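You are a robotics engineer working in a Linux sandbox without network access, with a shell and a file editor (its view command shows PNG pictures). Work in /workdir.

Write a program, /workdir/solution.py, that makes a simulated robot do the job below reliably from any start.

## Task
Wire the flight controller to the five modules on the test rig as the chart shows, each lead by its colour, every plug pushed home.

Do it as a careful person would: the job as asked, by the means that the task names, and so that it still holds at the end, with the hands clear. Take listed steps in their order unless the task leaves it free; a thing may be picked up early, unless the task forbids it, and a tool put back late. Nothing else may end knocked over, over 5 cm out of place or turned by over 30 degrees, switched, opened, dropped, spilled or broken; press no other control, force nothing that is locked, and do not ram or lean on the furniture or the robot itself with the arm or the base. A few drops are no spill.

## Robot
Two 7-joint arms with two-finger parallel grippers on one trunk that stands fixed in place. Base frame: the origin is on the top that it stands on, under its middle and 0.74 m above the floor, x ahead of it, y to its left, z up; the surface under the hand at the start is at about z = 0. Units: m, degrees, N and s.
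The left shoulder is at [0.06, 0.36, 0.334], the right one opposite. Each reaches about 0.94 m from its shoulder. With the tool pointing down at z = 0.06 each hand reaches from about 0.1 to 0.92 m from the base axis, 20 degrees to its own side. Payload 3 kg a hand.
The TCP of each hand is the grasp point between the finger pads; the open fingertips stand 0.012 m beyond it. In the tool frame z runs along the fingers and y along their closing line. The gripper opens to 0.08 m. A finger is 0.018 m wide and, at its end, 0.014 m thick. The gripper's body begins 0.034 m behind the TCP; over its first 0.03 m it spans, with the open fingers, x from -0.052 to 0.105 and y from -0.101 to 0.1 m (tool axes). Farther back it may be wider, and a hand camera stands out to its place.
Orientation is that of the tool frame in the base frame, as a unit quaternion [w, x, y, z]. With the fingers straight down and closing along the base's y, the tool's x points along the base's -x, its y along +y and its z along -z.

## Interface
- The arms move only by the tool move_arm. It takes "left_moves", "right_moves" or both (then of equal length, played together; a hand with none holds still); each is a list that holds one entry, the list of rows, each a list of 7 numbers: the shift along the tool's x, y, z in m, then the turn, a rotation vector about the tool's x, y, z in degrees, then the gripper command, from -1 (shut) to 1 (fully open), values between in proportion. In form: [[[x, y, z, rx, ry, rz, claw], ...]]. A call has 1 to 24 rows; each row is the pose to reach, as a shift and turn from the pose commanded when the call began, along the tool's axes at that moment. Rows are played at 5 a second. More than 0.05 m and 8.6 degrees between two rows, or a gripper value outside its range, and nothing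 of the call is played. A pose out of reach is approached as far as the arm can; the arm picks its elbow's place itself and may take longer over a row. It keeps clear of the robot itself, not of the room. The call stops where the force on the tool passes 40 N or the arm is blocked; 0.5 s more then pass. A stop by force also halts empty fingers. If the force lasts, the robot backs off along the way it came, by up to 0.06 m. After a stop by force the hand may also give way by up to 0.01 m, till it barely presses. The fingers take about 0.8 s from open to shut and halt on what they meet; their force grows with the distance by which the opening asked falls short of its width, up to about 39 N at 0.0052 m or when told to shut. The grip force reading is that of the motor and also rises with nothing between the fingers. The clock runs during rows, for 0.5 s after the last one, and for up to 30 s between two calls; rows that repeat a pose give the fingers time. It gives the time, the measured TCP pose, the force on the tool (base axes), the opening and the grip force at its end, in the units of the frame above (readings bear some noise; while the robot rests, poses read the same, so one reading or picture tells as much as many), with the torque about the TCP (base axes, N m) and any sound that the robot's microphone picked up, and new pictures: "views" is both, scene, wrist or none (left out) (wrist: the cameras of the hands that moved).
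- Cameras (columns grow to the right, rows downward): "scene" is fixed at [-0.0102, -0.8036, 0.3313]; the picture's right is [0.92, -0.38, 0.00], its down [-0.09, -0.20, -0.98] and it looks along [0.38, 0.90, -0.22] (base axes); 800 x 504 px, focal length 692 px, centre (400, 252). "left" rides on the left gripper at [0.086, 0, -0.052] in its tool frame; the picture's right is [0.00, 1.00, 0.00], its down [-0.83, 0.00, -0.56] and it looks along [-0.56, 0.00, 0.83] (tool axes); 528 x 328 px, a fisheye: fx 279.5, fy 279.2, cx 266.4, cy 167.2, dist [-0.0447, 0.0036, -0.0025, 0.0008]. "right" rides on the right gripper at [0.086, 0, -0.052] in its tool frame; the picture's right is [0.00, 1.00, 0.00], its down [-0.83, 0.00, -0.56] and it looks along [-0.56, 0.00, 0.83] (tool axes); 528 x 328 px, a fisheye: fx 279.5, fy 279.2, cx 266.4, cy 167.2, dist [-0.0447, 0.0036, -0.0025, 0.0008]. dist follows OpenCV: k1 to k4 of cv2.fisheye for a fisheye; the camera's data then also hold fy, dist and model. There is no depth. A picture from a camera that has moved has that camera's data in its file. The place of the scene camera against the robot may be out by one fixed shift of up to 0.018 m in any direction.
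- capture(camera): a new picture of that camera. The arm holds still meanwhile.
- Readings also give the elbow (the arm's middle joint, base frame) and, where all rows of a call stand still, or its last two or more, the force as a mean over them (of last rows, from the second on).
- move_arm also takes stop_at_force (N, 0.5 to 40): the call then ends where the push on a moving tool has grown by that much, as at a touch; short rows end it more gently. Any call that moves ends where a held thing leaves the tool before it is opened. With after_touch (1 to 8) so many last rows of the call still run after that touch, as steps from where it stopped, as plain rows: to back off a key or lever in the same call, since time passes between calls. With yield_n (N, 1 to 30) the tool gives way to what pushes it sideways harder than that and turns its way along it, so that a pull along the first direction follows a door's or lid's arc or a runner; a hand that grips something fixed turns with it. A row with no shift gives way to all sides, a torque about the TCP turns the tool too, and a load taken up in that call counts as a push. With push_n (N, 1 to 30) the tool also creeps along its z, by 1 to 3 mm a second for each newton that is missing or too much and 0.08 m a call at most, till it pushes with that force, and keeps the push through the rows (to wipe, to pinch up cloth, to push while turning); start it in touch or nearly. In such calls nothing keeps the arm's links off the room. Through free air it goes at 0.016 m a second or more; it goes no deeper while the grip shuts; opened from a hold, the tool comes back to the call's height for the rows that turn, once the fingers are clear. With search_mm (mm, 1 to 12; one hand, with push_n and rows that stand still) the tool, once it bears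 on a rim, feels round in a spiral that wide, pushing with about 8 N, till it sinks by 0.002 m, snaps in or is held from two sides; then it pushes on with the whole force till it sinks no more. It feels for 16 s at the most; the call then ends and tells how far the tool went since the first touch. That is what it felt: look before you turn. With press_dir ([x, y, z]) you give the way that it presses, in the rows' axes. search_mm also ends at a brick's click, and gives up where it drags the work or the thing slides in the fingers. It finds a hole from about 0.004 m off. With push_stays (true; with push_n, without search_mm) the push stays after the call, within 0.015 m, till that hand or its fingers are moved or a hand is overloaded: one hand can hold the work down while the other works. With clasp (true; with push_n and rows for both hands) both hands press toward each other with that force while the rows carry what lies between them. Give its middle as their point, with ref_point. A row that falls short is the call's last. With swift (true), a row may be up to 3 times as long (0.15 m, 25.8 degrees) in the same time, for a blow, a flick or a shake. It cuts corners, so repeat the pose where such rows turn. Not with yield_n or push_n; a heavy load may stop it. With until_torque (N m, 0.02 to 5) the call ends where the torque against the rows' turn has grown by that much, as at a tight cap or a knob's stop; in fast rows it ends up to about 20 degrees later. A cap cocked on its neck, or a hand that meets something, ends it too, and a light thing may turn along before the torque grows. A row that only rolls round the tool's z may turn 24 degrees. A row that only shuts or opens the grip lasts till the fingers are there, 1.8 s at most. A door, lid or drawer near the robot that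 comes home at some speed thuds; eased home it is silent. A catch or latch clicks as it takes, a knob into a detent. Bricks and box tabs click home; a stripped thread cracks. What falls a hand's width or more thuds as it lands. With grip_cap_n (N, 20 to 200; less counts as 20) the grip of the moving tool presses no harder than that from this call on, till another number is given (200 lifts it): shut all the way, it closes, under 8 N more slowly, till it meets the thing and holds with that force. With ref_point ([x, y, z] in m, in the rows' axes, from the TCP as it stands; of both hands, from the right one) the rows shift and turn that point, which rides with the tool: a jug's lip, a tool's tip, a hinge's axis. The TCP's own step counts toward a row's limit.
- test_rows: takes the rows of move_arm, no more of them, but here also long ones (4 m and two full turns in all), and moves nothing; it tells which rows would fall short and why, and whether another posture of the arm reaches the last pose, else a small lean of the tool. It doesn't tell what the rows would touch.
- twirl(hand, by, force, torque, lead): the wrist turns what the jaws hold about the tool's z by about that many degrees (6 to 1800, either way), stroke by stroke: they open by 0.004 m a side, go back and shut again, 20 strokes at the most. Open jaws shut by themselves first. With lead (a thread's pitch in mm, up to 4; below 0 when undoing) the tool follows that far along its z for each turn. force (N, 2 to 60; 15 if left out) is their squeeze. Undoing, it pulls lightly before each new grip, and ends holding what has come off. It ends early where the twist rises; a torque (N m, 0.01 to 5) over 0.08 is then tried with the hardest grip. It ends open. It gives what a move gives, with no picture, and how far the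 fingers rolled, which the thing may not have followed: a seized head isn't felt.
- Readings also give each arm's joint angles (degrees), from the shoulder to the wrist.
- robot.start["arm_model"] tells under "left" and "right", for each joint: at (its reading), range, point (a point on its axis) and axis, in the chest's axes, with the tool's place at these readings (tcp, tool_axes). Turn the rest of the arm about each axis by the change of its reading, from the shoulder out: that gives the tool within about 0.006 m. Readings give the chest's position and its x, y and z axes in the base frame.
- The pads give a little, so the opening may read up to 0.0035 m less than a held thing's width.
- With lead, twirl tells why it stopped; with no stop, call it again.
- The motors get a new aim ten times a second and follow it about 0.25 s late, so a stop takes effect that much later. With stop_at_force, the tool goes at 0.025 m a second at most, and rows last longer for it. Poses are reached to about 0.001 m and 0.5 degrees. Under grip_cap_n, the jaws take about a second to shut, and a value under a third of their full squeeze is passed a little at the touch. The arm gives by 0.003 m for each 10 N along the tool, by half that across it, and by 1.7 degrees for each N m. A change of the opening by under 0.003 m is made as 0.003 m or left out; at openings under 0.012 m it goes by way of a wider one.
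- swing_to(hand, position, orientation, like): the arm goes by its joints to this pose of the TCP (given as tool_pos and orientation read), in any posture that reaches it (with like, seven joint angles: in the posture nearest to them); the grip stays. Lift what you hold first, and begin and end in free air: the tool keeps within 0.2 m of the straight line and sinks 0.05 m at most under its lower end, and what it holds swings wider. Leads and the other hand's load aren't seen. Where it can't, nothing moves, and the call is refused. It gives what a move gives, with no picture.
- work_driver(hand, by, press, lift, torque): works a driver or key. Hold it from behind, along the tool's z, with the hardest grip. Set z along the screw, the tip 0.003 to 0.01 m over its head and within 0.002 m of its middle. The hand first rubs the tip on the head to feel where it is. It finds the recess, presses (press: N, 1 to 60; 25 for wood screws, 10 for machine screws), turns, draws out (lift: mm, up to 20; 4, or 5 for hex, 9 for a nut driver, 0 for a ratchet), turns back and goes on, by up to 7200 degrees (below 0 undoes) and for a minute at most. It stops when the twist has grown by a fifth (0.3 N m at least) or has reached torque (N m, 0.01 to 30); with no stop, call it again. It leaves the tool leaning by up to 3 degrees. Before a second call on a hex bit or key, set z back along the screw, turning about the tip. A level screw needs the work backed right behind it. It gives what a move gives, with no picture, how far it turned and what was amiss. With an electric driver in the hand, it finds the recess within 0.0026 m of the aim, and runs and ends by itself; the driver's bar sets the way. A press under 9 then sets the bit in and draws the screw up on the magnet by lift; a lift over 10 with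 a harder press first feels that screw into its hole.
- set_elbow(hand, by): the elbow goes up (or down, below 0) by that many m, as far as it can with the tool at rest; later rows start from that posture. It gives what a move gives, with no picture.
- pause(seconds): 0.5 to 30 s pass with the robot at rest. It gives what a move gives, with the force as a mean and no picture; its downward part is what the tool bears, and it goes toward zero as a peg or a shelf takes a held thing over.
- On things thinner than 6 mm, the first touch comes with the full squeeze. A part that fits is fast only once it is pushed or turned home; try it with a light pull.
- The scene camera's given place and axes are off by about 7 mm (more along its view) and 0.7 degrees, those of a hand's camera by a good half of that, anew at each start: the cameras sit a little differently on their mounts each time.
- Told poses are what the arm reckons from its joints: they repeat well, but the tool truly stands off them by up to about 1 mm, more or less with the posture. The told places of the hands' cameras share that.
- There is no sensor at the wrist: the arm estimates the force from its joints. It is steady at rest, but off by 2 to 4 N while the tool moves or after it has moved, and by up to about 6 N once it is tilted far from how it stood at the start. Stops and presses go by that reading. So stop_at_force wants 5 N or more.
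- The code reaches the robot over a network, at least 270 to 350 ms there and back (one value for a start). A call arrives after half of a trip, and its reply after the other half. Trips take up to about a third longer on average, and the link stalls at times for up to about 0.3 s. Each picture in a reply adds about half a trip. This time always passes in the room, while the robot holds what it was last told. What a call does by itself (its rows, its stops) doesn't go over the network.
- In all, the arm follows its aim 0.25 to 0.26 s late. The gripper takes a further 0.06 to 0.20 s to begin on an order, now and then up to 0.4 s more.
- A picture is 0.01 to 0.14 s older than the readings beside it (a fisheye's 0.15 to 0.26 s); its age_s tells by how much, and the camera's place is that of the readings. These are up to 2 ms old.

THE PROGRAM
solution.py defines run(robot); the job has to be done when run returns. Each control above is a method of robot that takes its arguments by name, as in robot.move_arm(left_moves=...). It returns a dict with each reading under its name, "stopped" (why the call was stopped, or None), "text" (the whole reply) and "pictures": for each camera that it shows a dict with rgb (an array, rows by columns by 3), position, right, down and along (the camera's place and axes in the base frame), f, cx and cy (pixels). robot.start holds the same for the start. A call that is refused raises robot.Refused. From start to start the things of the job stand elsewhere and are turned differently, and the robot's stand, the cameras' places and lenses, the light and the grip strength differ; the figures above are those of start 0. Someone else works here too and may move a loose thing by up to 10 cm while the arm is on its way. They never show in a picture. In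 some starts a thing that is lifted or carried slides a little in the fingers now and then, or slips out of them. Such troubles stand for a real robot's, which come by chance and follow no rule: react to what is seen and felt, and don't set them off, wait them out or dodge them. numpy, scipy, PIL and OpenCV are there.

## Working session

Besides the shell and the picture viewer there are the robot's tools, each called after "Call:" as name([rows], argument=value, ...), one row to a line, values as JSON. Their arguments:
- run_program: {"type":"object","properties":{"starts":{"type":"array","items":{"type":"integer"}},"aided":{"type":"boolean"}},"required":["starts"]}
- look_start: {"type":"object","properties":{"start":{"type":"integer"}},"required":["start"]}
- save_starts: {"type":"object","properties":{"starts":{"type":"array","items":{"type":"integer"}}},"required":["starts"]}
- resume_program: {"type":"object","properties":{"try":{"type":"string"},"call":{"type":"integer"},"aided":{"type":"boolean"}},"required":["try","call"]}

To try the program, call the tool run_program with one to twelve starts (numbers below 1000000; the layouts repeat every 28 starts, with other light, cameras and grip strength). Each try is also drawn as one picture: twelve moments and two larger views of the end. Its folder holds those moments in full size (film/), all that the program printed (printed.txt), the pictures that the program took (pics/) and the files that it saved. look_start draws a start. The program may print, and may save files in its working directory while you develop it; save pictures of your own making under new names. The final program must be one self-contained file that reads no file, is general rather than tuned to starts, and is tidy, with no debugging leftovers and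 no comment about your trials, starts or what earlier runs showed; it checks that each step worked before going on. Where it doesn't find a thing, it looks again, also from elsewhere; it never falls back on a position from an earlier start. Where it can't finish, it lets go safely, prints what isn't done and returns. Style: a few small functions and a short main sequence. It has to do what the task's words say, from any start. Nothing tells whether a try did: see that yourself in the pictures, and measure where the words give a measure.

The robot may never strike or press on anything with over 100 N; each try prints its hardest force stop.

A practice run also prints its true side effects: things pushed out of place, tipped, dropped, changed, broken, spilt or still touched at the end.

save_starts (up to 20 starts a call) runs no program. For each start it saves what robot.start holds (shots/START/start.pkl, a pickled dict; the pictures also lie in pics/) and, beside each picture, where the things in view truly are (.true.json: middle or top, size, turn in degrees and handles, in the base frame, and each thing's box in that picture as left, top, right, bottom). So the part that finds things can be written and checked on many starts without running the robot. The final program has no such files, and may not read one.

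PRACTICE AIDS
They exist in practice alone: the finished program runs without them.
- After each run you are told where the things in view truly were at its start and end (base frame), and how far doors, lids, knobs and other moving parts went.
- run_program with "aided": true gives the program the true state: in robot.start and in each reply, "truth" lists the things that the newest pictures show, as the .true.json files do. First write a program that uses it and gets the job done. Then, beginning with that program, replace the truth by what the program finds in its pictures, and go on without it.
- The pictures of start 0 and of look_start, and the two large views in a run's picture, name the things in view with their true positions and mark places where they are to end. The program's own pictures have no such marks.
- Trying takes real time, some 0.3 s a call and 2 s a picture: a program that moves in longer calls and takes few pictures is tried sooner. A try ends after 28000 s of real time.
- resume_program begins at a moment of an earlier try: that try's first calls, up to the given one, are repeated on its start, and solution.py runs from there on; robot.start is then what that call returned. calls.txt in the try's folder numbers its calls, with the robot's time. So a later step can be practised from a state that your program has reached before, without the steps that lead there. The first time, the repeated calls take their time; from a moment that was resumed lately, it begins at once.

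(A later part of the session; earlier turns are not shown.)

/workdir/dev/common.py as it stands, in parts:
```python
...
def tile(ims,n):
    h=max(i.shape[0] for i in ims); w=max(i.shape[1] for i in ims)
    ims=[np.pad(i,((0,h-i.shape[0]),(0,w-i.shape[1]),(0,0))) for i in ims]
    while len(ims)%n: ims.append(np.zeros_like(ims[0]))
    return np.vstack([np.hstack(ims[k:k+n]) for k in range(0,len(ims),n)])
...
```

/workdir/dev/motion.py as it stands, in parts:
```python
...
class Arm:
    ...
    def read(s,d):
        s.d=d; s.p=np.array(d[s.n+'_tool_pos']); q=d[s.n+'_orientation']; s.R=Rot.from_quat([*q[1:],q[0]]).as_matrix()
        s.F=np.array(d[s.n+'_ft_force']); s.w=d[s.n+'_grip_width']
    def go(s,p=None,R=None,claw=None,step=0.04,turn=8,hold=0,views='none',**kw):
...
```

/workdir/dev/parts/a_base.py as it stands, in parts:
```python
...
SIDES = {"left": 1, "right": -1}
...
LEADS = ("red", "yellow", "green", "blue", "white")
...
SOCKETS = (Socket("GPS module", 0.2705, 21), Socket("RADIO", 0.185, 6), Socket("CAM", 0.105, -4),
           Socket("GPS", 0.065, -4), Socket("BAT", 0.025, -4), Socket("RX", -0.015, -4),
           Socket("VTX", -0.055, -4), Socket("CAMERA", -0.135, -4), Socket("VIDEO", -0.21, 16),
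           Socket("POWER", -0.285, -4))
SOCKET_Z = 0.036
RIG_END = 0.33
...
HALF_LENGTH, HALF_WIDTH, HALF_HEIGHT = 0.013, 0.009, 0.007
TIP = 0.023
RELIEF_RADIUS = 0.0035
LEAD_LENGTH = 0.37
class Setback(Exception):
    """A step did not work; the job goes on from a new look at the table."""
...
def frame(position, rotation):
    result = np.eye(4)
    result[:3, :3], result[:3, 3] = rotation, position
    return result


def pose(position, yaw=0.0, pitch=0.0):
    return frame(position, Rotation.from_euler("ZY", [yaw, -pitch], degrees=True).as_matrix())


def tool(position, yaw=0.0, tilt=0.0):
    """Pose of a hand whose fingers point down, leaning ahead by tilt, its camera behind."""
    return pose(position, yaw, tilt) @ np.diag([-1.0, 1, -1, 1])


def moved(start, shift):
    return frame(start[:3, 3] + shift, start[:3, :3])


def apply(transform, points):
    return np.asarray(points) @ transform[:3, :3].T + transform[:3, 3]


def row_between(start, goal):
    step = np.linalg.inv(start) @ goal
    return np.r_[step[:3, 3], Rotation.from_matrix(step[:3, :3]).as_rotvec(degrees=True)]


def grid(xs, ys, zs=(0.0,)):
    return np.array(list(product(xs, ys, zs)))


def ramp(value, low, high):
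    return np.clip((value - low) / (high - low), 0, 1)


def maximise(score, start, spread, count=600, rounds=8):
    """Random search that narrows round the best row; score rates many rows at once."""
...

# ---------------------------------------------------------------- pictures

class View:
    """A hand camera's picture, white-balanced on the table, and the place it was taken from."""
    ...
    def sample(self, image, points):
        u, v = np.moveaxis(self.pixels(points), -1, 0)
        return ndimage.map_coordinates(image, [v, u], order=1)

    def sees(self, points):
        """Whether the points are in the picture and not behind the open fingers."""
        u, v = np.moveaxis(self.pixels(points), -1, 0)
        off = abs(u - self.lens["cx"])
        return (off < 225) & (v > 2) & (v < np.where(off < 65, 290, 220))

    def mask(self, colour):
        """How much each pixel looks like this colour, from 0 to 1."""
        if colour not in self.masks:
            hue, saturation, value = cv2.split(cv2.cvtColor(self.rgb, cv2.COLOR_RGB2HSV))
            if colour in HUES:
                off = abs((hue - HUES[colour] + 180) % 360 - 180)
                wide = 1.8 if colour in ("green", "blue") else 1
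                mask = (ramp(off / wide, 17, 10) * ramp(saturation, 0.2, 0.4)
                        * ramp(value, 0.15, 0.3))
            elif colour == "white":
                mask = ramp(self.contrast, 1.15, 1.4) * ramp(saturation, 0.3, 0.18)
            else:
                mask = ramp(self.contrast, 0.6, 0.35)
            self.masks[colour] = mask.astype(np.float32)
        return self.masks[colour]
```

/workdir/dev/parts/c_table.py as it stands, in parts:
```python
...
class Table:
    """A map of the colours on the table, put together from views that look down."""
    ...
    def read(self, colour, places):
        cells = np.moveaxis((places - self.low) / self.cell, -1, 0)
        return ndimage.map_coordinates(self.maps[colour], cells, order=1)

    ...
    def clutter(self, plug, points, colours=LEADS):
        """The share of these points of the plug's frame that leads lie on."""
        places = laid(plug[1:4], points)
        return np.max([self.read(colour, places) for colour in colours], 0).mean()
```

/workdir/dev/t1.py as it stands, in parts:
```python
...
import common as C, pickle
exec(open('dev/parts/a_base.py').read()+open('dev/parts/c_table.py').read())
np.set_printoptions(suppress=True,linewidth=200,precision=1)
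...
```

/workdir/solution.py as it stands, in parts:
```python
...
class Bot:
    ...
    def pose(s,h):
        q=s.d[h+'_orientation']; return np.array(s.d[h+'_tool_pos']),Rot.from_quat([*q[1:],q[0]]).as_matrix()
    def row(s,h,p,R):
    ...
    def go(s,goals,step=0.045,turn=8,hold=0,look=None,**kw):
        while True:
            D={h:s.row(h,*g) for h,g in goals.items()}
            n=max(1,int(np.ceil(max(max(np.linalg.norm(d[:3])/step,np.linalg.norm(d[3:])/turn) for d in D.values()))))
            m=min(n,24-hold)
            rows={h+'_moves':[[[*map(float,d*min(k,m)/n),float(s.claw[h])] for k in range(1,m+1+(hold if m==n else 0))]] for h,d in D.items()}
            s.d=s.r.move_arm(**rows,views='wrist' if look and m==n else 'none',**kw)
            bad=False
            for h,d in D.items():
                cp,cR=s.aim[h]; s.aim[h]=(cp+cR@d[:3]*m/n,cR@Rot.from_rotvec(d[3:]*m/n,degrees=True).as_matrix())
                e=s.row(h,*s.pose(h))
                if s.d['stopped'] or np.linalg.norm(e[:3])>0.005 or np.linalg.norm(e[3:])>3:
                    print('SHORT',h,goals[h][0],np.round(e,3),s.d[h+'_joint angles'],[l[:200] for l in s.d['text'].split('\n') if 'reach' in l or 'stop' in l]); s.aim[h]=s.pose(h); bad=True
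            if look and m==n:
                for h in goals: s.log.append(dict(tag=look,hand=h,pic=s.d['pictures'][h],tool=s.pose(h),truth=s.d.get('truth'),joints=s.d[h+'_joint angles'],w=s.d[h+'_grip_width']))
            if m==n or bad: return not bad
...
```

```bash
cd /workdir/dev/parts; cat > b_arms.py <<'E'
# ---------------------------------------------------------------- arms

class Arms:
    """Moves the hands in the rig's frame and keeps the newest readings."""

    def __init__(self, robot):
        self.robot, self.reading = robot, robot.start
        self.rig = np.eye(4)
        self.mounts = {hand: np.zeros(6) for hand in SIDES}
        self.openings = {hand: 0.08 for hand in SIDES}

    def at(self, hand):
        turn = Rotation.from_quat(np.roll(self.reading[hand + "_orientation"], -1))
        return np.linalg.inv(self.rig) @ frame(self.reading[hand + "_tool_pos"], turn.as_matrix())

    def force(self, hand):
        return self.reading[hand + "_ft_force"] @ self.rig[:3, :3]

    def width(self, hand):
        return self.reading[hand + "_grip_width"]

    def heard(self, sound):
        return any(line.startswith("heard") and sound in line
                   for line in self.reading["text"].splitlines())

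    def moves(self, rows):
        return {hand + "_moves": [[[*map(float, row), self.openings[hand] / 0.04 - 1]
                                   for row in rows[hand]]] for hand in rows}

    def play(self, rows, views="none", **options):
        """Plays rows of shifts and turns; tells whether they ran to their end."""
        self.reading = self.robot.move_arm(**self.moves(rows), views=views, **options)
        return not self.reading["stopped"]

    def move(self, goals, step=0.04, rest=0, **options):
        """Takes hands to their goals along straight lines; tells whether they got there."""
        for _ in range(6):
            ways = {hand: row_between(self.at(hand), goal) for hand, goal in goals.items()}
            count = int(max(max(np.linalg.norm(way[:3]) / step, np.linalg.norm(way[3:]) / 8)
                            for way in ways.values())) + 1
            shares = np.minimum(np.arange(1, count + rest + 1) / count, 1)[:24, None]
            if not self.play({hand: shares * way for hand, way in ways.items()}, **options):
                return False
            if shares[-1] == 1:
                break
        misses = [row_between(self.at(hand), goal) for hand, goal in goals.items()]
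        return all(np.linalg.norm(m[:3]) < 0.012 and np.linalg.norm(m[3:]) < 3 for m in misses)

    def shift(self, hand, way, step=0.02, rest=0, **options):
        """Shifts the hand's commanded pose, whatever presses on it."""
        row = np.r_[way @ self.at(hand)[:3, :3], 0, 0, 0]
        count = int(np.linalg.norm(way) / step) + 1
        shares = np.minimum(np.arange(1, count + rest + 1) / count, 1)[:, None]
        return self.play({hand: shares * row}, **options)

    def grip(self, hand, opening):
        self.openings[hand] = opening
        self.play({hand: np.zeros((4, 6))})

    def look(self, goals, **options):
        """Moves the hands, lets them settle and gives their cameras' views."""
        self.move(goals, rest=3, views="wrist", **options)
        return [View(hand, self.reading["pictures"][hand]).place(self.rig, self.mounts[hand])
                for hand in goals]

    def reaches(self, hand, poses):
        rows = [row_between(self.at(hand), goal) for goal in poses]
        return "every row is in reach" in self.robot.test_rows(**self.moves({hand: rows}))["text"]

    def aside(self, hand):
        return np.linalg.inv(self.rig) @ tool([0.25, 0.68 * SIDES[hand], 0.33])

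    def take_turn(self, hand, y):
        """Brings one hand high above the table at y and the other out of its way."""
        goals = {other: self.aside(other) for other in SIDES}
        goals[hand] = tool([-0.06, y, 0.24])
        self.move(goals)


# ---------------------------------------------------------------- the rig

def socket_place(index):
    return np.array([0, SOCKETS[index].y, SOCKET_Z])


def spot_module(views, colour):
    """Where on the table the module of this colour stands, roughly, or None."""
    points = grid(np.arange(0.2, 0.6, 0.003), np.arange(-0.65, 0.65, 0.003), (0.045,))
    masks = [view.sample(view.mask(colour), points) * view.sees(points) for view in views]
    patches, _ = ndimage.label(max(masks, key=np.sum).reshape(len(set(points[:, 0])), -1) > 0.5)
    sizes = np.bincount(patches.ravel(), minlength=2)[1:]
    if sizes.max() < 150:
        return None
    return points[patches.ravel() == sizes.argmax() + 1, :2].mean(0)


def find_rig(arms):
    """Places the rig roughly by its purple RADIO and orange POWER modules."""
    arms.move({hand: frame([*arms.at(hand)[:2, 3], 0.37], arms.at(hand)[:3, :3]) for hand in SIDES})
    radio, power = SOCKETS[1].y, SOCKETS[9].y
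    for x, y in ((0.34, -0.05), (0.36, 0.03), (0.36, -0.14), (0.26, -0.05), (0.42, -0.05)):
        views = arms.look({"left": tool([x, y + radio, 0.3]), "right": tool([x, y + power, 0.3])})
        purple, orange = spot_module(views, "purple"), spot_module(views, "orange")
        if purple is None or orange is None:
            continue
        span = purple - orange
        if abs(np.linalg.norm(span) - (radio - power)) < 0.03:
            middle = pose([*(purple + orange) / 2, 0], np.degrees(np.arctan2(-span[0], span[1])))
            arms.rig = middle @ pose([-0.018, -(radio + power) / 2, 0])
            return
    raise Setback("the rig was not found")


def find_socket(view, place, reach):
    """Where a socket's hole and bright rim show on the rig's face, near place, or None."""
    cell = 0.00025
    u, v = view.pixels(place)
    scale = np.linalg.norm(view.pixels(place + cell * np.eye(3)[1:]) - (u, v), axis=1)
    if not (15 < u < 513 and 8 < v < 318) or scale.min() < 0.17:
        return None
    extra = round(reach / cell)
    y, z = np.meshgrid(np.arange(-44 - extra, 45 + extra) * cell,
                       np.arange(-28 - extra, 29 + extra) * cell)
    face = view.sample(view.rgb.mean(2), place + np.stack([0 * y, y, z], -1))
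    outside = np.maximum(abs(y) - 0.0064, abs(z) - 0.00265)[extra:-extra, extra:-extra]
    rim, wall = (ramp(outside - edge, -cell / 2, cell / 2) for edge in (0, 0.0009))
    patterns = [ndimage.gaussian_filter(rim + (shade - 1) * wall, 0.75 / scale[::-1])
                for shade in (0, 0.25, 0.5, 1)]
    match = np.max([cv2.matchTemplate(face, pattern.astype(np.float32), cv2.TM_CCOEFF_NORMED)
                    for pattern in patterns], 0)
    j, i = np.unravel_index(match.argmax(), match.shape)
    if match[j, i] < 0.75 or min(i, j) == 0 or max(i, j) == 2 * extra:
        return None
    peaks = [(a - c) / (2 * (a - 2 * b + c)) for a, b, c in (match[j, i - 1:i + 2], match[j - 1:j + 2, i])]
    return place + np.array([0, i + peaks[0] - extra, j + peaks[1] - extra]) * cell


def calibrate(arms):
    """Fits the rig's place and the way each camera sits on its hand to views of the sockets."""
    views, rough = [], arms.rig
    for hand, side in SIDES.items():
        arms.take_turn(hand, 0)
        for x, y, z, yaw, tilt in ((-0.075, 0.03, 0.15, 0, -15), (-0.13, 0, 0.1, 35, 10),
                                   (-0.065, 0.02, 0.09, 0, 20), (-0.065, 0.16, 0.09, 0, 20),
                                   (-0.065, 0.26, 0.09, 0, 20), (-0.13, 0.2, 0.1, -35, 10)):
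            views += arms.look({hand: tool([x, -side * y, z], -side * yaw, tilt)})
        arms.move({hand: tool([-0.1, -side * 0.1, 0.24])})

    def adopt(values):
        arms.rig = rough @ pose([values[0], values[1], 0], np.degrees(values[2]))
        arms.mounts = dict(zip(SIDES, values[3:].reshape(2, 6)))
        for view in views:
            view.place(arms.rig, arms.mounts[view.hand])

    def misses(values):
        adopt(values)
        pixels = [view.pixels(place) - pixel for view, place, pixel in sightings]
        return np.r_[np.ravel(pixels), values[3:] * np.tile(np.repeat([75, 43], 3), 2)]

    values = np.zeros(15)
    for reach in (0.018, 0.008, 0.003):
        adopt(values)
        sightings = [(view, place, view.pixels(found))
                     for view, place in product(views, map(socket_place, range(len(SOCKETS))))
                     if (found := find_socket(view, place, reach)) is not None]
        values = least_squares(misses, values, loss="soft_l1", f_scale=0.5, x_scale=0.001).x
    good = np.linalg.norm(misses(values)[:-12].reshape(-1, 2), axis=1) < 1.5
    counts = Counter(sighting[0].hand for sighting, fits in zip(sightings, good) if fits)
    note("calibrated", values=values, counts=counts, total=len(good), rig=arms.rig, mounts=arms.mounts)  # DEV
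    if min(counts[hand] for hand in SIDES) < 10:
        raise Setback("the sockets were not found")


E
cat > d_hand.py <<'E'
# ---------------------------------------------------------------- picking a plug up

Grasp = namedtuple("Grasp", "hand tilt turn")

HAND_OUTLINE = np.vstack([grid((-0.052,), np.linspace(-0.04, 0.04, 5), (-0.034, -0.1)),
                          grid((-0.042, 0.042), (-0.07, 0.07), (-0.034, -0.1)),
                          grid((-0.033, 0.033), (-0.1, 0.1), (-0.034, -0.1)),
                          grid((0.105,), (-0.03, 0.03), (-0.05,)),
                          grid((-0.009, 0.009), (-0.032, 0.032), (0.012,))])
FINGER = grid(np.linspace(-0.012, 0.008, 11), np.linspace(0.013, 0.028, 8))
FINGERS = (FINGER, FINGER * [1, -1, 1])


def grasp_pose(plug, grasp, gap=0.0015, along=0.0):
    """The hand's pose round a lying plug, with this gap between fingertips and table."""
    sin, cos = np.sin(np.radians(grasp.tilt)), np.cos(np.radians(grasp.tilt))
    place = [along - 0.003 - 0.012 * sin, 0, 0.012 * cos + 0.009 * abs(sin) + gap]
    return pose([plug.x, plug.y, 0], plug.heading + grasp.turn) @ tool(place, 0, grasp.tilt)


def clear_of_rig(hand_pose):
    x, y, z = apply(hand_pose, HAND_OUTLINE).T
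    return np.all((abs(y) > RIG_END + 0.01) | (x < np.where(z > 0.065, 0.003, -0.005)) | (z > 0.15))


def crowding(table, plug, along=0.0):
    """How much of the place for each finger is taken by leads."""
    return np.array([table.clutter(plug, finger + [along, 0, 0]) for finger in FINGERS])


def covered(table, plug):
    others = [colour for colour in LEADS if colour != plug.colour]
    return table.clutter(plug, BODY, others) > 0.04 or crowding(table, plug).min() > 0.05


def look_closely(arms, hand, plug):
    """Finds the plug again from right above it."""
    view, = arms.look({hand: tool([min(plug.x + 0.055, 0.0), plug.y, 0.15], 0, -15)})
    table = Table([view], (plug.x - 0.09, plug.y - 0.09), (plug.x + 0.09, plug.y + 0.09), 0.0008)
    near = [p for p in table.plugs(plug.colour) if np.hypot(p.x - plug.x, p.y - plug.y) < 0.012]
    note("close", table=table, plugs=near, plug=plug, views=[view])  # DEV
    if not near:
        raise Setback(f"the {plug.colour} plug is no longer where it was")
    return near[0], table


def pick(arms, plug, grasp, table):
    """Grips the plug by its sides and gives its frame in the hand's."""
    hand, crowded = grasp.hand, crowding(table, plug).max() > 0.02
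    gap, entry = 0.005 if crowded else 0.0015, 0.0
    if covered(table, plug):
        entries = [along for along in np.arange(-0.045, 0.04, 0.005)
                   if clear_of_rig(grasp_pose(plug, grasp, gap, along))]
        entry = min(entries, key=lambda a: crowding(table, plug, a).sum() + abs(a - 0.0) + a / 2)
    note("pick", grasp=grasp, gap=gap, entry=round(entry, 3), crowd=crowding(table, plug).round(2))  # DEV
    arms.openings[hand] = (0.025 if crowded else 0.03) + 0.0005 * abs(grasp.turn)
    down, goal = grasp_pose(plug, grasp, gap, entry), grasp_pose(plug, grasp, gap)
    there = (arms.move({hand: moved(down, [0, 0, 0.14])})
             and arms.move({hand: moved(down, [0, 0, 0.02])}, step=0.025, rest=1)
             and arms.move({hand: down}, step=0.004, stop_at_force=12)
             and (not entry or arms.move({hand: goal}, step=0.004, stop_at_force=12)))
    if not there:
        raise Setback(f"the hand did not get round the {plug.colour} plug")
    arms.grip(hand, 0)
    note("gripped", width=arms.width(hand), miss=row_between(arms.at(hand), goal), arms=arms, hand=hand, plug=plug, grasp=grasp)  # DEV
    if not holds_plug(arms, hand):
        raise Setback(f"the fingers did not close on the {plug.colour} plug's sides")
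    lying = pose([plug.x, plug.y, HALF_HEIGHT], plug.heading + grasp.turn)
    held = np.linalg.inv(arms.at(hand)) @ lying
    held[1, 3] = 0
    if entry < -0.004:
        arms.shift(hand, lying[:3, :3] @ [-0.03, 0, 0.002], step=0.005)
    return held


def holds_plug(arms, hand):
    return abs(arms.width(hand) - 0.0172) < 0.0013


def carry_path(start, goal, lane):
    """Up, away from the rig for turning, along the lane if there is one, and over the goal."""
    x, y = start[:2, 3]
    path = [frame([x, y, 0.075], start[:3, :3])]
    if abs(start[0, 1]) > 0.2 or x > -0.055:
        path.append(frame([min(x, -0.12), y, 0.075], start[:3, :3]))
    if lane:
        path += [frame([lane, y + share * (goal[1, 3] - y), 0.075], goal[:3, :3]) for share in (0.3, 1)]
    return path + [frame([min(goal[0, 3], -0.055), goal[1, 3], 0.075], goal[:3, :3])]


def carry(arms, hand, path):
    for goal in path:
        there = arms.move({hand: goal}, stop_at_force=12)
        if not holds_plug(arms, hand):
            raise Setback("the plug slipped out of the fingers")
        if not there:
            raise Setback("the lead held the hand back")


def let_go(arms, hand):
    """Lays down what the hand holds, clear of the rig, and raises the open hand."""
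    here = arms.at(hand)
    if arms.openings[hand] == 0 and holds_plug(arms, hand) and here[2, 3] > 0.028:
        x, y = min(here[0, 3], -0.1), here[1, 3]
        arms.move({hand: frame([x, y, max(here[2, 3], 0.05)], here[:3, :3])}, stop_at_force=15)
        arms.move({hand: frame([*arms.at(hand)[:2, 3], 0.03], here[:3, :3])}, stop_at_force=15)
        arms.shift(hand, [0, 0, -0.014], step=0.0015, stop_at_force=6)
    if arms.openings[hand] == 0:
        arms.grip(hand, 0.026)
    here = arms.at(hand)
    arms.move({hand: moved(here, [-0.012, 0, 0.035])}, step=0.008)
    arms.move({hand: frame([min(here[0, 3], -0.06), here[1, 3], 0.2], here[:3, :3])})


# ---------------------------------------------------------------- pushing a plug in

ARC = np.radians(np.linspace(15, 165, 9))
ROUND = np.stack([0 * ARC, np.cos(ARC), np.sin(ARC)], 1)
# Edges of a held plug as its hand's camera sees them, each with the way out of the plug's colour.
EDGES = [(grid((HALF_LENGTH,), np.linspace(-0.005, 0.005, 7), (HALF_HEIGHT,)), np.array([0, 0, 1.0])),
         (ROUND * RELIEF_RADIUS - [HALF_LENGTH, 0, 0], -ROUND)]
EDGES += [(grid((-HALF_LENGTH,), (side * HALF_WIDTH,), np.linspace(-0.003, 0.005, 6)),
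           np.array([0, side, 0.0])) for side in (-1, 1)]


def fit_held(view, colour, expected):
    """The plug's frame, fitted to its edges near the expected one, and the weakest edge."""
    mask = view.mask("pale" if colour == "white" else colour)
    channels = [np.ascontiguousarray(channel) for channel in cv2.split(view.rgb)]

    def sharpness(rows):
        turns = Rotation.from_euler("y", -rows[:, 3:], degrees=True).as_matrix()
        result = []
        for points, out in EDGES:
            line = points + out * np.array([-0.0012, -0.0004, 0.0004, 0.0012])[:, None, None]
            places = apply(expected, np.einsum("nij,kpj->knpi", turns, line) + rows[:, None, :3])
            step = np.linalg.norm([np.subtract(*view.sample(c, places[1:3])) for c in channels], axis=0)
            inside, outside = view.sample(mask, places[::3])
            result.append((step * inside * (1.2 - outside)).mean(1))
        return np.array(result)

    def score(rows):
        return np.sqrt(sharpness(rows) + 0.002).sum(0) - 0.05 * np.linalg.norm(rows / spread, axis=1)

    spread = np.array([0.007, 0.001, 0.006, 15])
    best, _ = max((maximise(score, np.zeros(4), spread * share, 1200) for share in (0.3, 1)),
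                  key=lambda fit: fit[1])
    note("held", fit=best * [1000, 1000, 1000, 1], edges=sharpness(best[None])[:, 0], views=[view], colour=colour, expected=expected)  # DEV
    return expected @ pose(best[:3], 0, best[3]), sharpness(best[None]).min()


def holding(held, place):
    """The hand's pose that puts the plug level with its tip at place."""
    return pose(np.subtract(place, [TIP, 0, 0])) @ np.linalg.inv(held)


def sight(arms, hand, colour, index, held):
    """Sees plug and socket in one picture; gives the plug's frame in the hand and the hole."""
    tilt = np.degrees(np.arcsin(held[2, 0]))
    for drop in (0.0, 0.002, -0.001):
        low = socket_place(index) - [0.017, 0, 0.0003 + 0.00044 * tilt + drop]
        view, = arms.look({hand: holding(held, low)}, step=0.01)
        if not holds_plug(arms, hand):
            raise Setback("the plug slipped out of the fingers")
        seen, sharpness = fit_held(view, colour, arms.at(hand) @ held)
        hole = find_socket(view, socket_place(index), 0.004)
        note("sight", hole=None if hole is None else (hole - socket_place(index)) * 1000, arms=arms, hand=hand, seen=seen)  # DEV
        if sharpness > 0.02:
            held = np.linalg.inv(arms.at(hand)) @ seen
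            if hole is not None:
                return held, hole
    if sharpness < 0.02:
        raise Setback(f"the {colour} plug was not seen in the fingers")
    return held, socket_place(index)


def push(arms, hand, held, hole):
    """Lines the plug up and pushes it in step by step; tells whether it snapped home."""
    before = holding(held, hole - [0.003, 0, 0])
    arms.move({hand: holding(held, hole - [0.008, 0, 0])}, step=0.005)
    for _ in range(3):
        arms.move({hand: before}, step=0.003, rest=1)
        if np.linalg.norm((arms.at(hand) - before)[1:3, 3]) < 0.0003:
            break
    free = arms.force(hand)
    for _ in range(14):
        arms.shift(hand, [0.0025, 0, 0], step=0.001)
        depth = apply(arms.at(hand) @ held, [TIP, 0, 0])[0]
        force = free[0] - arms.force(hand)[0]
        note("push", depth=depth * 1000, force=arms.force(hand) - free, off=(arms.at(hand) - before)[1:3, 3] * 1000, snap=arms.heard("snap"))  # DEV
        if arms.heard("snap"):
            arms.shift(hand, [0.001, 0, 0])
            return True
        if force > 34 or arms.reading["stopped"] or (force > 20 and depth < 0.002):
            break
    return False


def plug_in(arms, hand, colour, index, held):
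    for nudge in ((0, 0), (0, -1), (0, 1), (-1, 0), (1, 0)):
        held, hole = sight(arms, hand, colour, index, held)
        if not SOCKETS[index].tilt <= np.degrees(np.arcsin(held[2, 0])) < 36:
            raise Setback(f"the {colour} plug has turned in the fingers")
        home = push(arms, hand, held, hole + np.array([0, *nudge]) * 0.001)
        arms.shift(hand, [arms.force(hand)[0] * 0.0003, 0, 0], step=0.003)
        if home:
            arms.grip(hand, 0.025)
            return
        arms.shift(hand, [-0.018, 0, 0], step=0.003)
    raise Setback(f"the {colour} plug did not go into {SOCKETS[index].name}")


E
cat > e_plan.py <<'E'
# ---------------------------------------------------------------- the job

def read_chart(arms):
    arms.take_turn("right", 0)
    view, = arms.look({"right": tool([-0.04, 0, 0.2], 0, 30)})
    note("chart", views=[view])  # DEV
    arms.move({"right": tool([-0.06, 0, 0.24])})
    return ["blue", "green", "yellow", "blue", "red", "green", "white", "yellow", "white", "red"]


def survey(arms, wiring):
    """Looks down on table and sockets; gives the map and the sockets that lack their plug."""
    arms.openings = {hand: 0.08 for hand in SIDES}
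    views = []
    for left, right in ((0.35, -0.12), (0.12, -0.35)):
        views += arms.look({"left": tool([-0.03, left, 0.26], 0, -30),
                            "right": tool([-0.03, right, 0.26], 0, -30)})
    table = Table(views, (-0.3, -0.6), (0.06, 0.6), 0.0015)
    empty, fills = [], []
    for index, colour in enumerate(wiring):
        view = min(views, key=lambda v: abs(v.camera[1, 3] - SOCKETS[index].y))
        top = BODY * 0.7 + socket_place(index) + [-HALF_LENGTH - 0.001, 0, HALF_HEIGHT]
        fills.append(view.sample(view.mask(colour), top).mean())  # DEV
        if view.sample(view.mask(colour), top).mean() < 0.45:
            empty.append(index)
    note("survey", table=table, views=views, fills=np.array(fills), wiring=wiring, empty=empty)  # DEV
    return table, empty


def hanging(first, second):
    """Points along the loop that a lead makes on the table between two sockets."""
    span = abs(SOCKETS[first].y - SOCKETS[second].y)
    depth = 0.5 * np.sqrt(LEAD_LENGTH ** 2 - span ** 2) * 0.85
    angle = np.linspace(0, np.pi, 40)
    middle = (SOCKETS[first].y + SOCKETS[second].y) / 2
    return np.stack([-0.034 - depth * np.sin(angle), middle + span / 2 * np.cos(angle)], 1)


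def options(table, wiring, empty, setbacks):
    """Every next step as (cost, plug, socket, lane), the least tangling first."""
    wanted = Counter(wiring[index] for index in empty)
    loose = {colour: sorted(table.plugs(colour)[:count], key=lambda plug: -plug.y)
             for colour, count in wanted.items()}
    steps = []
    for colour, plugs in loose.items():
        sockets = [index for index in empty if wiring[index] == colour]
        loop = hanging(*[index for index, c in enumerate(wiring) if c == colour])
        gaps = [np.hypot(*(loop - [p.x, p.y]).T).min()
                for other in loose if other != colour for p in loose[other]]
        cost = 2 * setbacks[colour] + np.exp(-(np.array(gaps) / 0.03) ** 2).sum() * 0.7
        cost += sum(2 * covered(table, p) + 2 * crowding(table, p).sum() for p in plugs)
        if len(sockets) == 1:
            steps += [(cost - 3, plug, sockets[0], None) for plug in plugs]
        elif len(plugs) == 2:
            for end, side in ((0, 1), (1, -1)):
                lead = side * (SOCKETS[sockets[end]].y - plugs[1 - end].y)
                lane = -0.17 if lead > 0.27 else None
                steps.append((cost + 3 * (lead < 0.05) + lead, plugs[end], sockets[end], lane))
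        else:
            steps += [(cost + 10, plug, min(sockets, key=lambda i: abs(SOCKETS[i].y - plug.y)), None)
                      for plug in plugs]
    note("options", loose=loose, steps=sorted(steps, key=lambda step: step[0]))  # DEV
    return sorted(steps, key=lambda step: step[0])


def choose_grasp(arms, plug, index, lane):
    """A hand and its lean that can both pick the plug and push it into the socket, or None."""
    places = apply(arms.rig, [[plug.x, plug.y, 0], socket_place(index)])[:, :2]

    def strain(hand):
        return abs(np.linalg.norm(places - [0.06, 0.36 * SIDES[hand]], axis=1) - 0.56).max()

    tilts = [tilt for tilt in (22, 25, 12, 0) if tilt >= SOCKETS[index].tilt + 3]
    turns = [-np.sign(plug.heading) * min(turn, abs(plug.heading)) for turn in (0, 12, 25)]
    for hand in sorted(SIDES, key=strain):
        arms.take_turn(hand, np.clip(plug.y, -0.3, 0.3))
        for turn, tilt in product(turns, tilts):
            grasp = Grasp(hand, tilt, turn)
            start, goal = grasp_pose(plug, grasp), tool(socket_place(index) + [-0.018, 0, 0.009], 0, tilt)
            poses = [moved(start, [0, 0, 0.14]), start, *carry_path(start, goal, lane), goal]
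            if clear_of_rig(start) and arms.reaches(hand, poses):
                return grasp
    return None


def connect(arms, plug, index, lane):
    grasp = choose_grasp(arms, plug, index, lane)
    if grasp is None:
        raise Setback(f"no hand can take the {plug.colour} plug to {SOCKETS[index].name}")
    plug, table = look_closely(arms, grasp.hand, plug)
    try:
        held = pick(arms, plug, grasp, table)
        goal = holding(held, socket_place(index) - [0.017, 0, 0])
        carry(arms, grasp.hand, carry_path(arms.at(grasp.hand), goal, lane))
        plug_in(arms, grasp.hand, plug.colour, index, held)
    finally:
        let_go(arms, grasp.hand)


def run(robot):
    arms, setbacks = Arms(robot), Counter()
    find_rig(arms)
    calibrate(arms)
    wiring = read_chart(arms)
    for _ in range(16):
        table, empty = survey(arms, wiring)
        steps = options(table, wiring, empty, setbacks)
        if not steps:
            break
        _, plug, index, lane = steps[0]
        try:
            connect(arms, plug, index, lane)
        except Setback as setback:
            print(setback)
            setbacks[plug.colour] += 1
    arms.move({hand: arms.aside(hand) for hand in SIDES})
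    print("Not plugged in:", [SOCKETS[index].name for index in empty])
E
cat > z_dev.py <<'E'


# DEVHOOKS
import pickle as _pk, os as _os
_LOG = []; _TXT = []; _ST = dict(n=0, arms=None)
_COL = dict(red=(255, 0, 0), yellow=(255, 255, 0), green=(0, 255, 0), blue=(60, 60, 255), white=(255, 255, 255), black=(0, 0, 0))
_print = print
def print(*a):
    _say('PRINT ' + ' '.join(map(str, a))); _print('[%d]' % _ST['n'], *a)
def _say(s):
    with open('notes.txt', 'a') as f: f.write('%3d %s\n' % (_ST['n'], s))
def _f(v):
    if isinstance(v, Plug): return '%s(%.0f,%.0f,%.0f s%.2f)' % (v.colour[0], v.x * 1e3, v.y * 1e3, v.heading, v.score)
    if isinstance(v, Grasp): return '%s/%d/%d' % (v.hand, v.tilt, v.turn)
    if isinstance(v, np.ndarray): return '[' + ' '.join('%.3g' % (round(x, 4)) for x in v.ravel()) + ']'
    if isinstance(v, (float, np.floating)): return '%.3g' % v
    if isinstance(v, (list, tuple)): return '(' + ' '.join(map(_f, v)) + ')'
    if isinstance(v, dict): return ' '.join('%s:%s' % (k, _f(x)) for k, x in v.items())
    return str(v)
def _plain(v):
    if isinstance(v, View): return dict(hand=v.hand, camera=v.camera, pic=v.lens)
    if isinstance(v, (list, tuple)): return [_plain(x) for x in v]
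    if isinstance(v, dict): return {k: _plain(x) for k, x in v.items()}
    return v
def note(tag, **k):
    arms = k.pop('arms', None); k.pop('table', None); A = _ST['arms']
    if tag == 'gripped' and _ST.get('aided'):
        k['views'] = [View(k['hand'], A.robot.capture(camera=k['hand'])['pictures'][k['hand']]).place(A.rig, A.mounts[k['hand']])]
    if 'hand' in k: k['at'] = A.at(k['hand'])
    if tag == 'options': k['steps'] = k['steps'][:3]; k['loose'] = [p for v in k['loose'].values() for p in v]
    with open('log.pkl', 'ab') as f: _pk.dump(dict(_plain(k), tag=tag, n=_ST['n'], truth=_ST.get('truth'), rig=A.rig), f)
    _say(tag + ' ' + _f({a: b for a, b in k.items() if a not in ('views', 'expected', 'rig', 'mounts', 'wiring', 'seen', 'at', 'hand')}))
class _Proxy:
    def __init__(s, r): s._r = r; s.start = r.start; s.Refused = r.Refused; _ST['aided'] = 'truth' in r.start
    def __getattr__(s, name):
        def call(**k):
            d = getattr(s._r, name)(**k); _ST['n'] += 1
            if d.get('truth'): _ST['truth'] = d['truth']
            extra = [l[:230] for l in d['text'].split('\n') if l.startswith('heard') and 'snap' not in l or ('reach' in l or 'short' in l) and 'every row' not in l]
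            if d.get('stopped') or extra: _say('   ! %s %s %s' % (name, d.get('stopped') or '', extra))
            return d
        return call
_run, _init, _move = run, Arms.__init__, Arms.move
def _init2(s, r): _init(s, r); _ST['arms'] = s
def _move2(s, goals, *a, **k):
    ok = _move(s, goals, *a, **k)
    if not ok: _say('   ! move missed ' + _f({h: (g[:3, 3], row_between(s.at(h), g), s.force(h)) for h, g in goals.items()}))
    return ok
Arms.__init__, Arms.move = _init2, _move2
def run(robot):
    _run(_Proxy(robot))
    _print('clock', _ST['arms'].reading['clock'], 'calls', _ST['n'])
E
cat > ../build.py <<'E'
import sys,glob,re
P='/workdir/dev/parts/'
core=''.join(open(f).read() for f in sorted(glob.glob(P+'[a-e]_*.py')))
if len(sys.argv)>1 and sys.argv[1]=='final':
    out=''.join(l for l in core.splitlines(True) if not l.rstrip().endswith('# DEV'))
else:
    out=core+open(P+'z_dev.py').read()+(open(sys.argv[1]).read() if len(sys.argv)>1 else '')
compile(out,'s','exec'); open('/workdir/solution.py','w').write(out); print(len(out.splitlines()),'lines')
E
cd /workdir; python3 - <<'E'
f='dev/parts/a_base.py'; s=open(f).read()
s=s.replace("""                mask = ramp(self.contrast, 1.15, 1.4) * ramp(saturation, 0.3, 0.18)
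""","""                mask = ramp(self.contrast, 1.12, 1.33) * ramp(saturation, 0.3, 0.18)
            elif colour == "pale":
                mask = ramp(value, 0.4, 0.65) * ramp(saturation, 0.35, 0.22)
""")
open(f,'w').write(s)
E
python3 dev/build.py
```

```text
765 lines
```

Call:
run_program(starts=[16], aided=true)

```text
start 16: the program ran to its end; ended at 910 s after 398 calls; force stops 0; side effects: none; picture: runs/009_start16/film.png
truly, at the start (base frame, m): yellow lead middle [0.264, -0.345, 0.003]; yellow plug middle [0.361, -0.269, 0.007], turned -77.0 degrees; yellow plug middle [0.385, -0.37, 0.007], turned -77.0 degrees; blue lead middle [0.279, 0.2, 0.003]; blue plug middle [0.398, 0.233, 0.007], turned -99.0 degrees; blue plug middle [0.381, 0.131, 0.007], turned -99.0 degrees; red lead middle [0.278, -0.013, 0.003]; red plug middle [0.362, 0.078, 0.007], turned -67.0 degrees; red plug middle [0.402, -0.018, 0.007], turned -67.0 degrees; green lead middle [0.249, -0.489, 0.003]; green plug middle [0.366, -0.447, 0.007], turned -95.0 degrees; green plug middle [0.357, -0.55, 0.007], turned -95.0 degrees; white lead middle [0.258, -0.187, 0.003]; white plug middle [0.359, -0.116, 0.007], turned -80.0 degrees; white plug middle [0.378, -0.218, 0.007], turned -80.0 degrees; wiring chart middle [0.664, -0.13, 0.133], turned -89.0 degrees
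truly, at the end (base frame, m): yellow lead middle [0.367, -0.184, 0.014]; yellow plug middle [0.452, -0.045, 0.036], turned -88.0 degrees; yellow plug middle [0.447, -0.351, 0.007], turned -143.0 degrees; blue lead middle [0.35, 0.009, 0.016]; blue plug middle [0.452, 0.12, 0.036], turned -89.0 degrees; blue plug middle [0.452, -0.085, 0.036], turned -90.0 degrees; red lead middle [0.382, -0.282, 0.023]; red plug middle [0.452, -0.125, 0.036], turned -89.0 degrees; red plug middle [0.452, -0.435, 0.036], turned -91.0 degrees; green lead middle [0.348, -0.069, 0.016]; green plug middle [0.452, 0.034, 0.036], turned -87.0 degrees; green plug middle [0.452, -0.165, 0.036], turned -90.0 degrees; white lead middle [0.346, -0.272, 0.013]; white plug middle [0.452, -0.205, 0.036], turned -90.0 degrees; white plug middle [0.452, -0.36, 0.036], turned -92.0 degrees
[281] no hand can take the yellow plug to CAMERA
[286] no hand can take the yellow plug to CAMERA
[333] the fingers did not close on the red plug's sides
[381] no hand can take the yellow plug to CAMERA
[386] no hand can take the yellow plug to CAMERA
[391] no hand can take the yellow plug to CAMERA
[396] no hand can take the yellow plug to CAMERA
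[398] Not plugged in: ['CAMERA']
clock 909.4 calls 398
```

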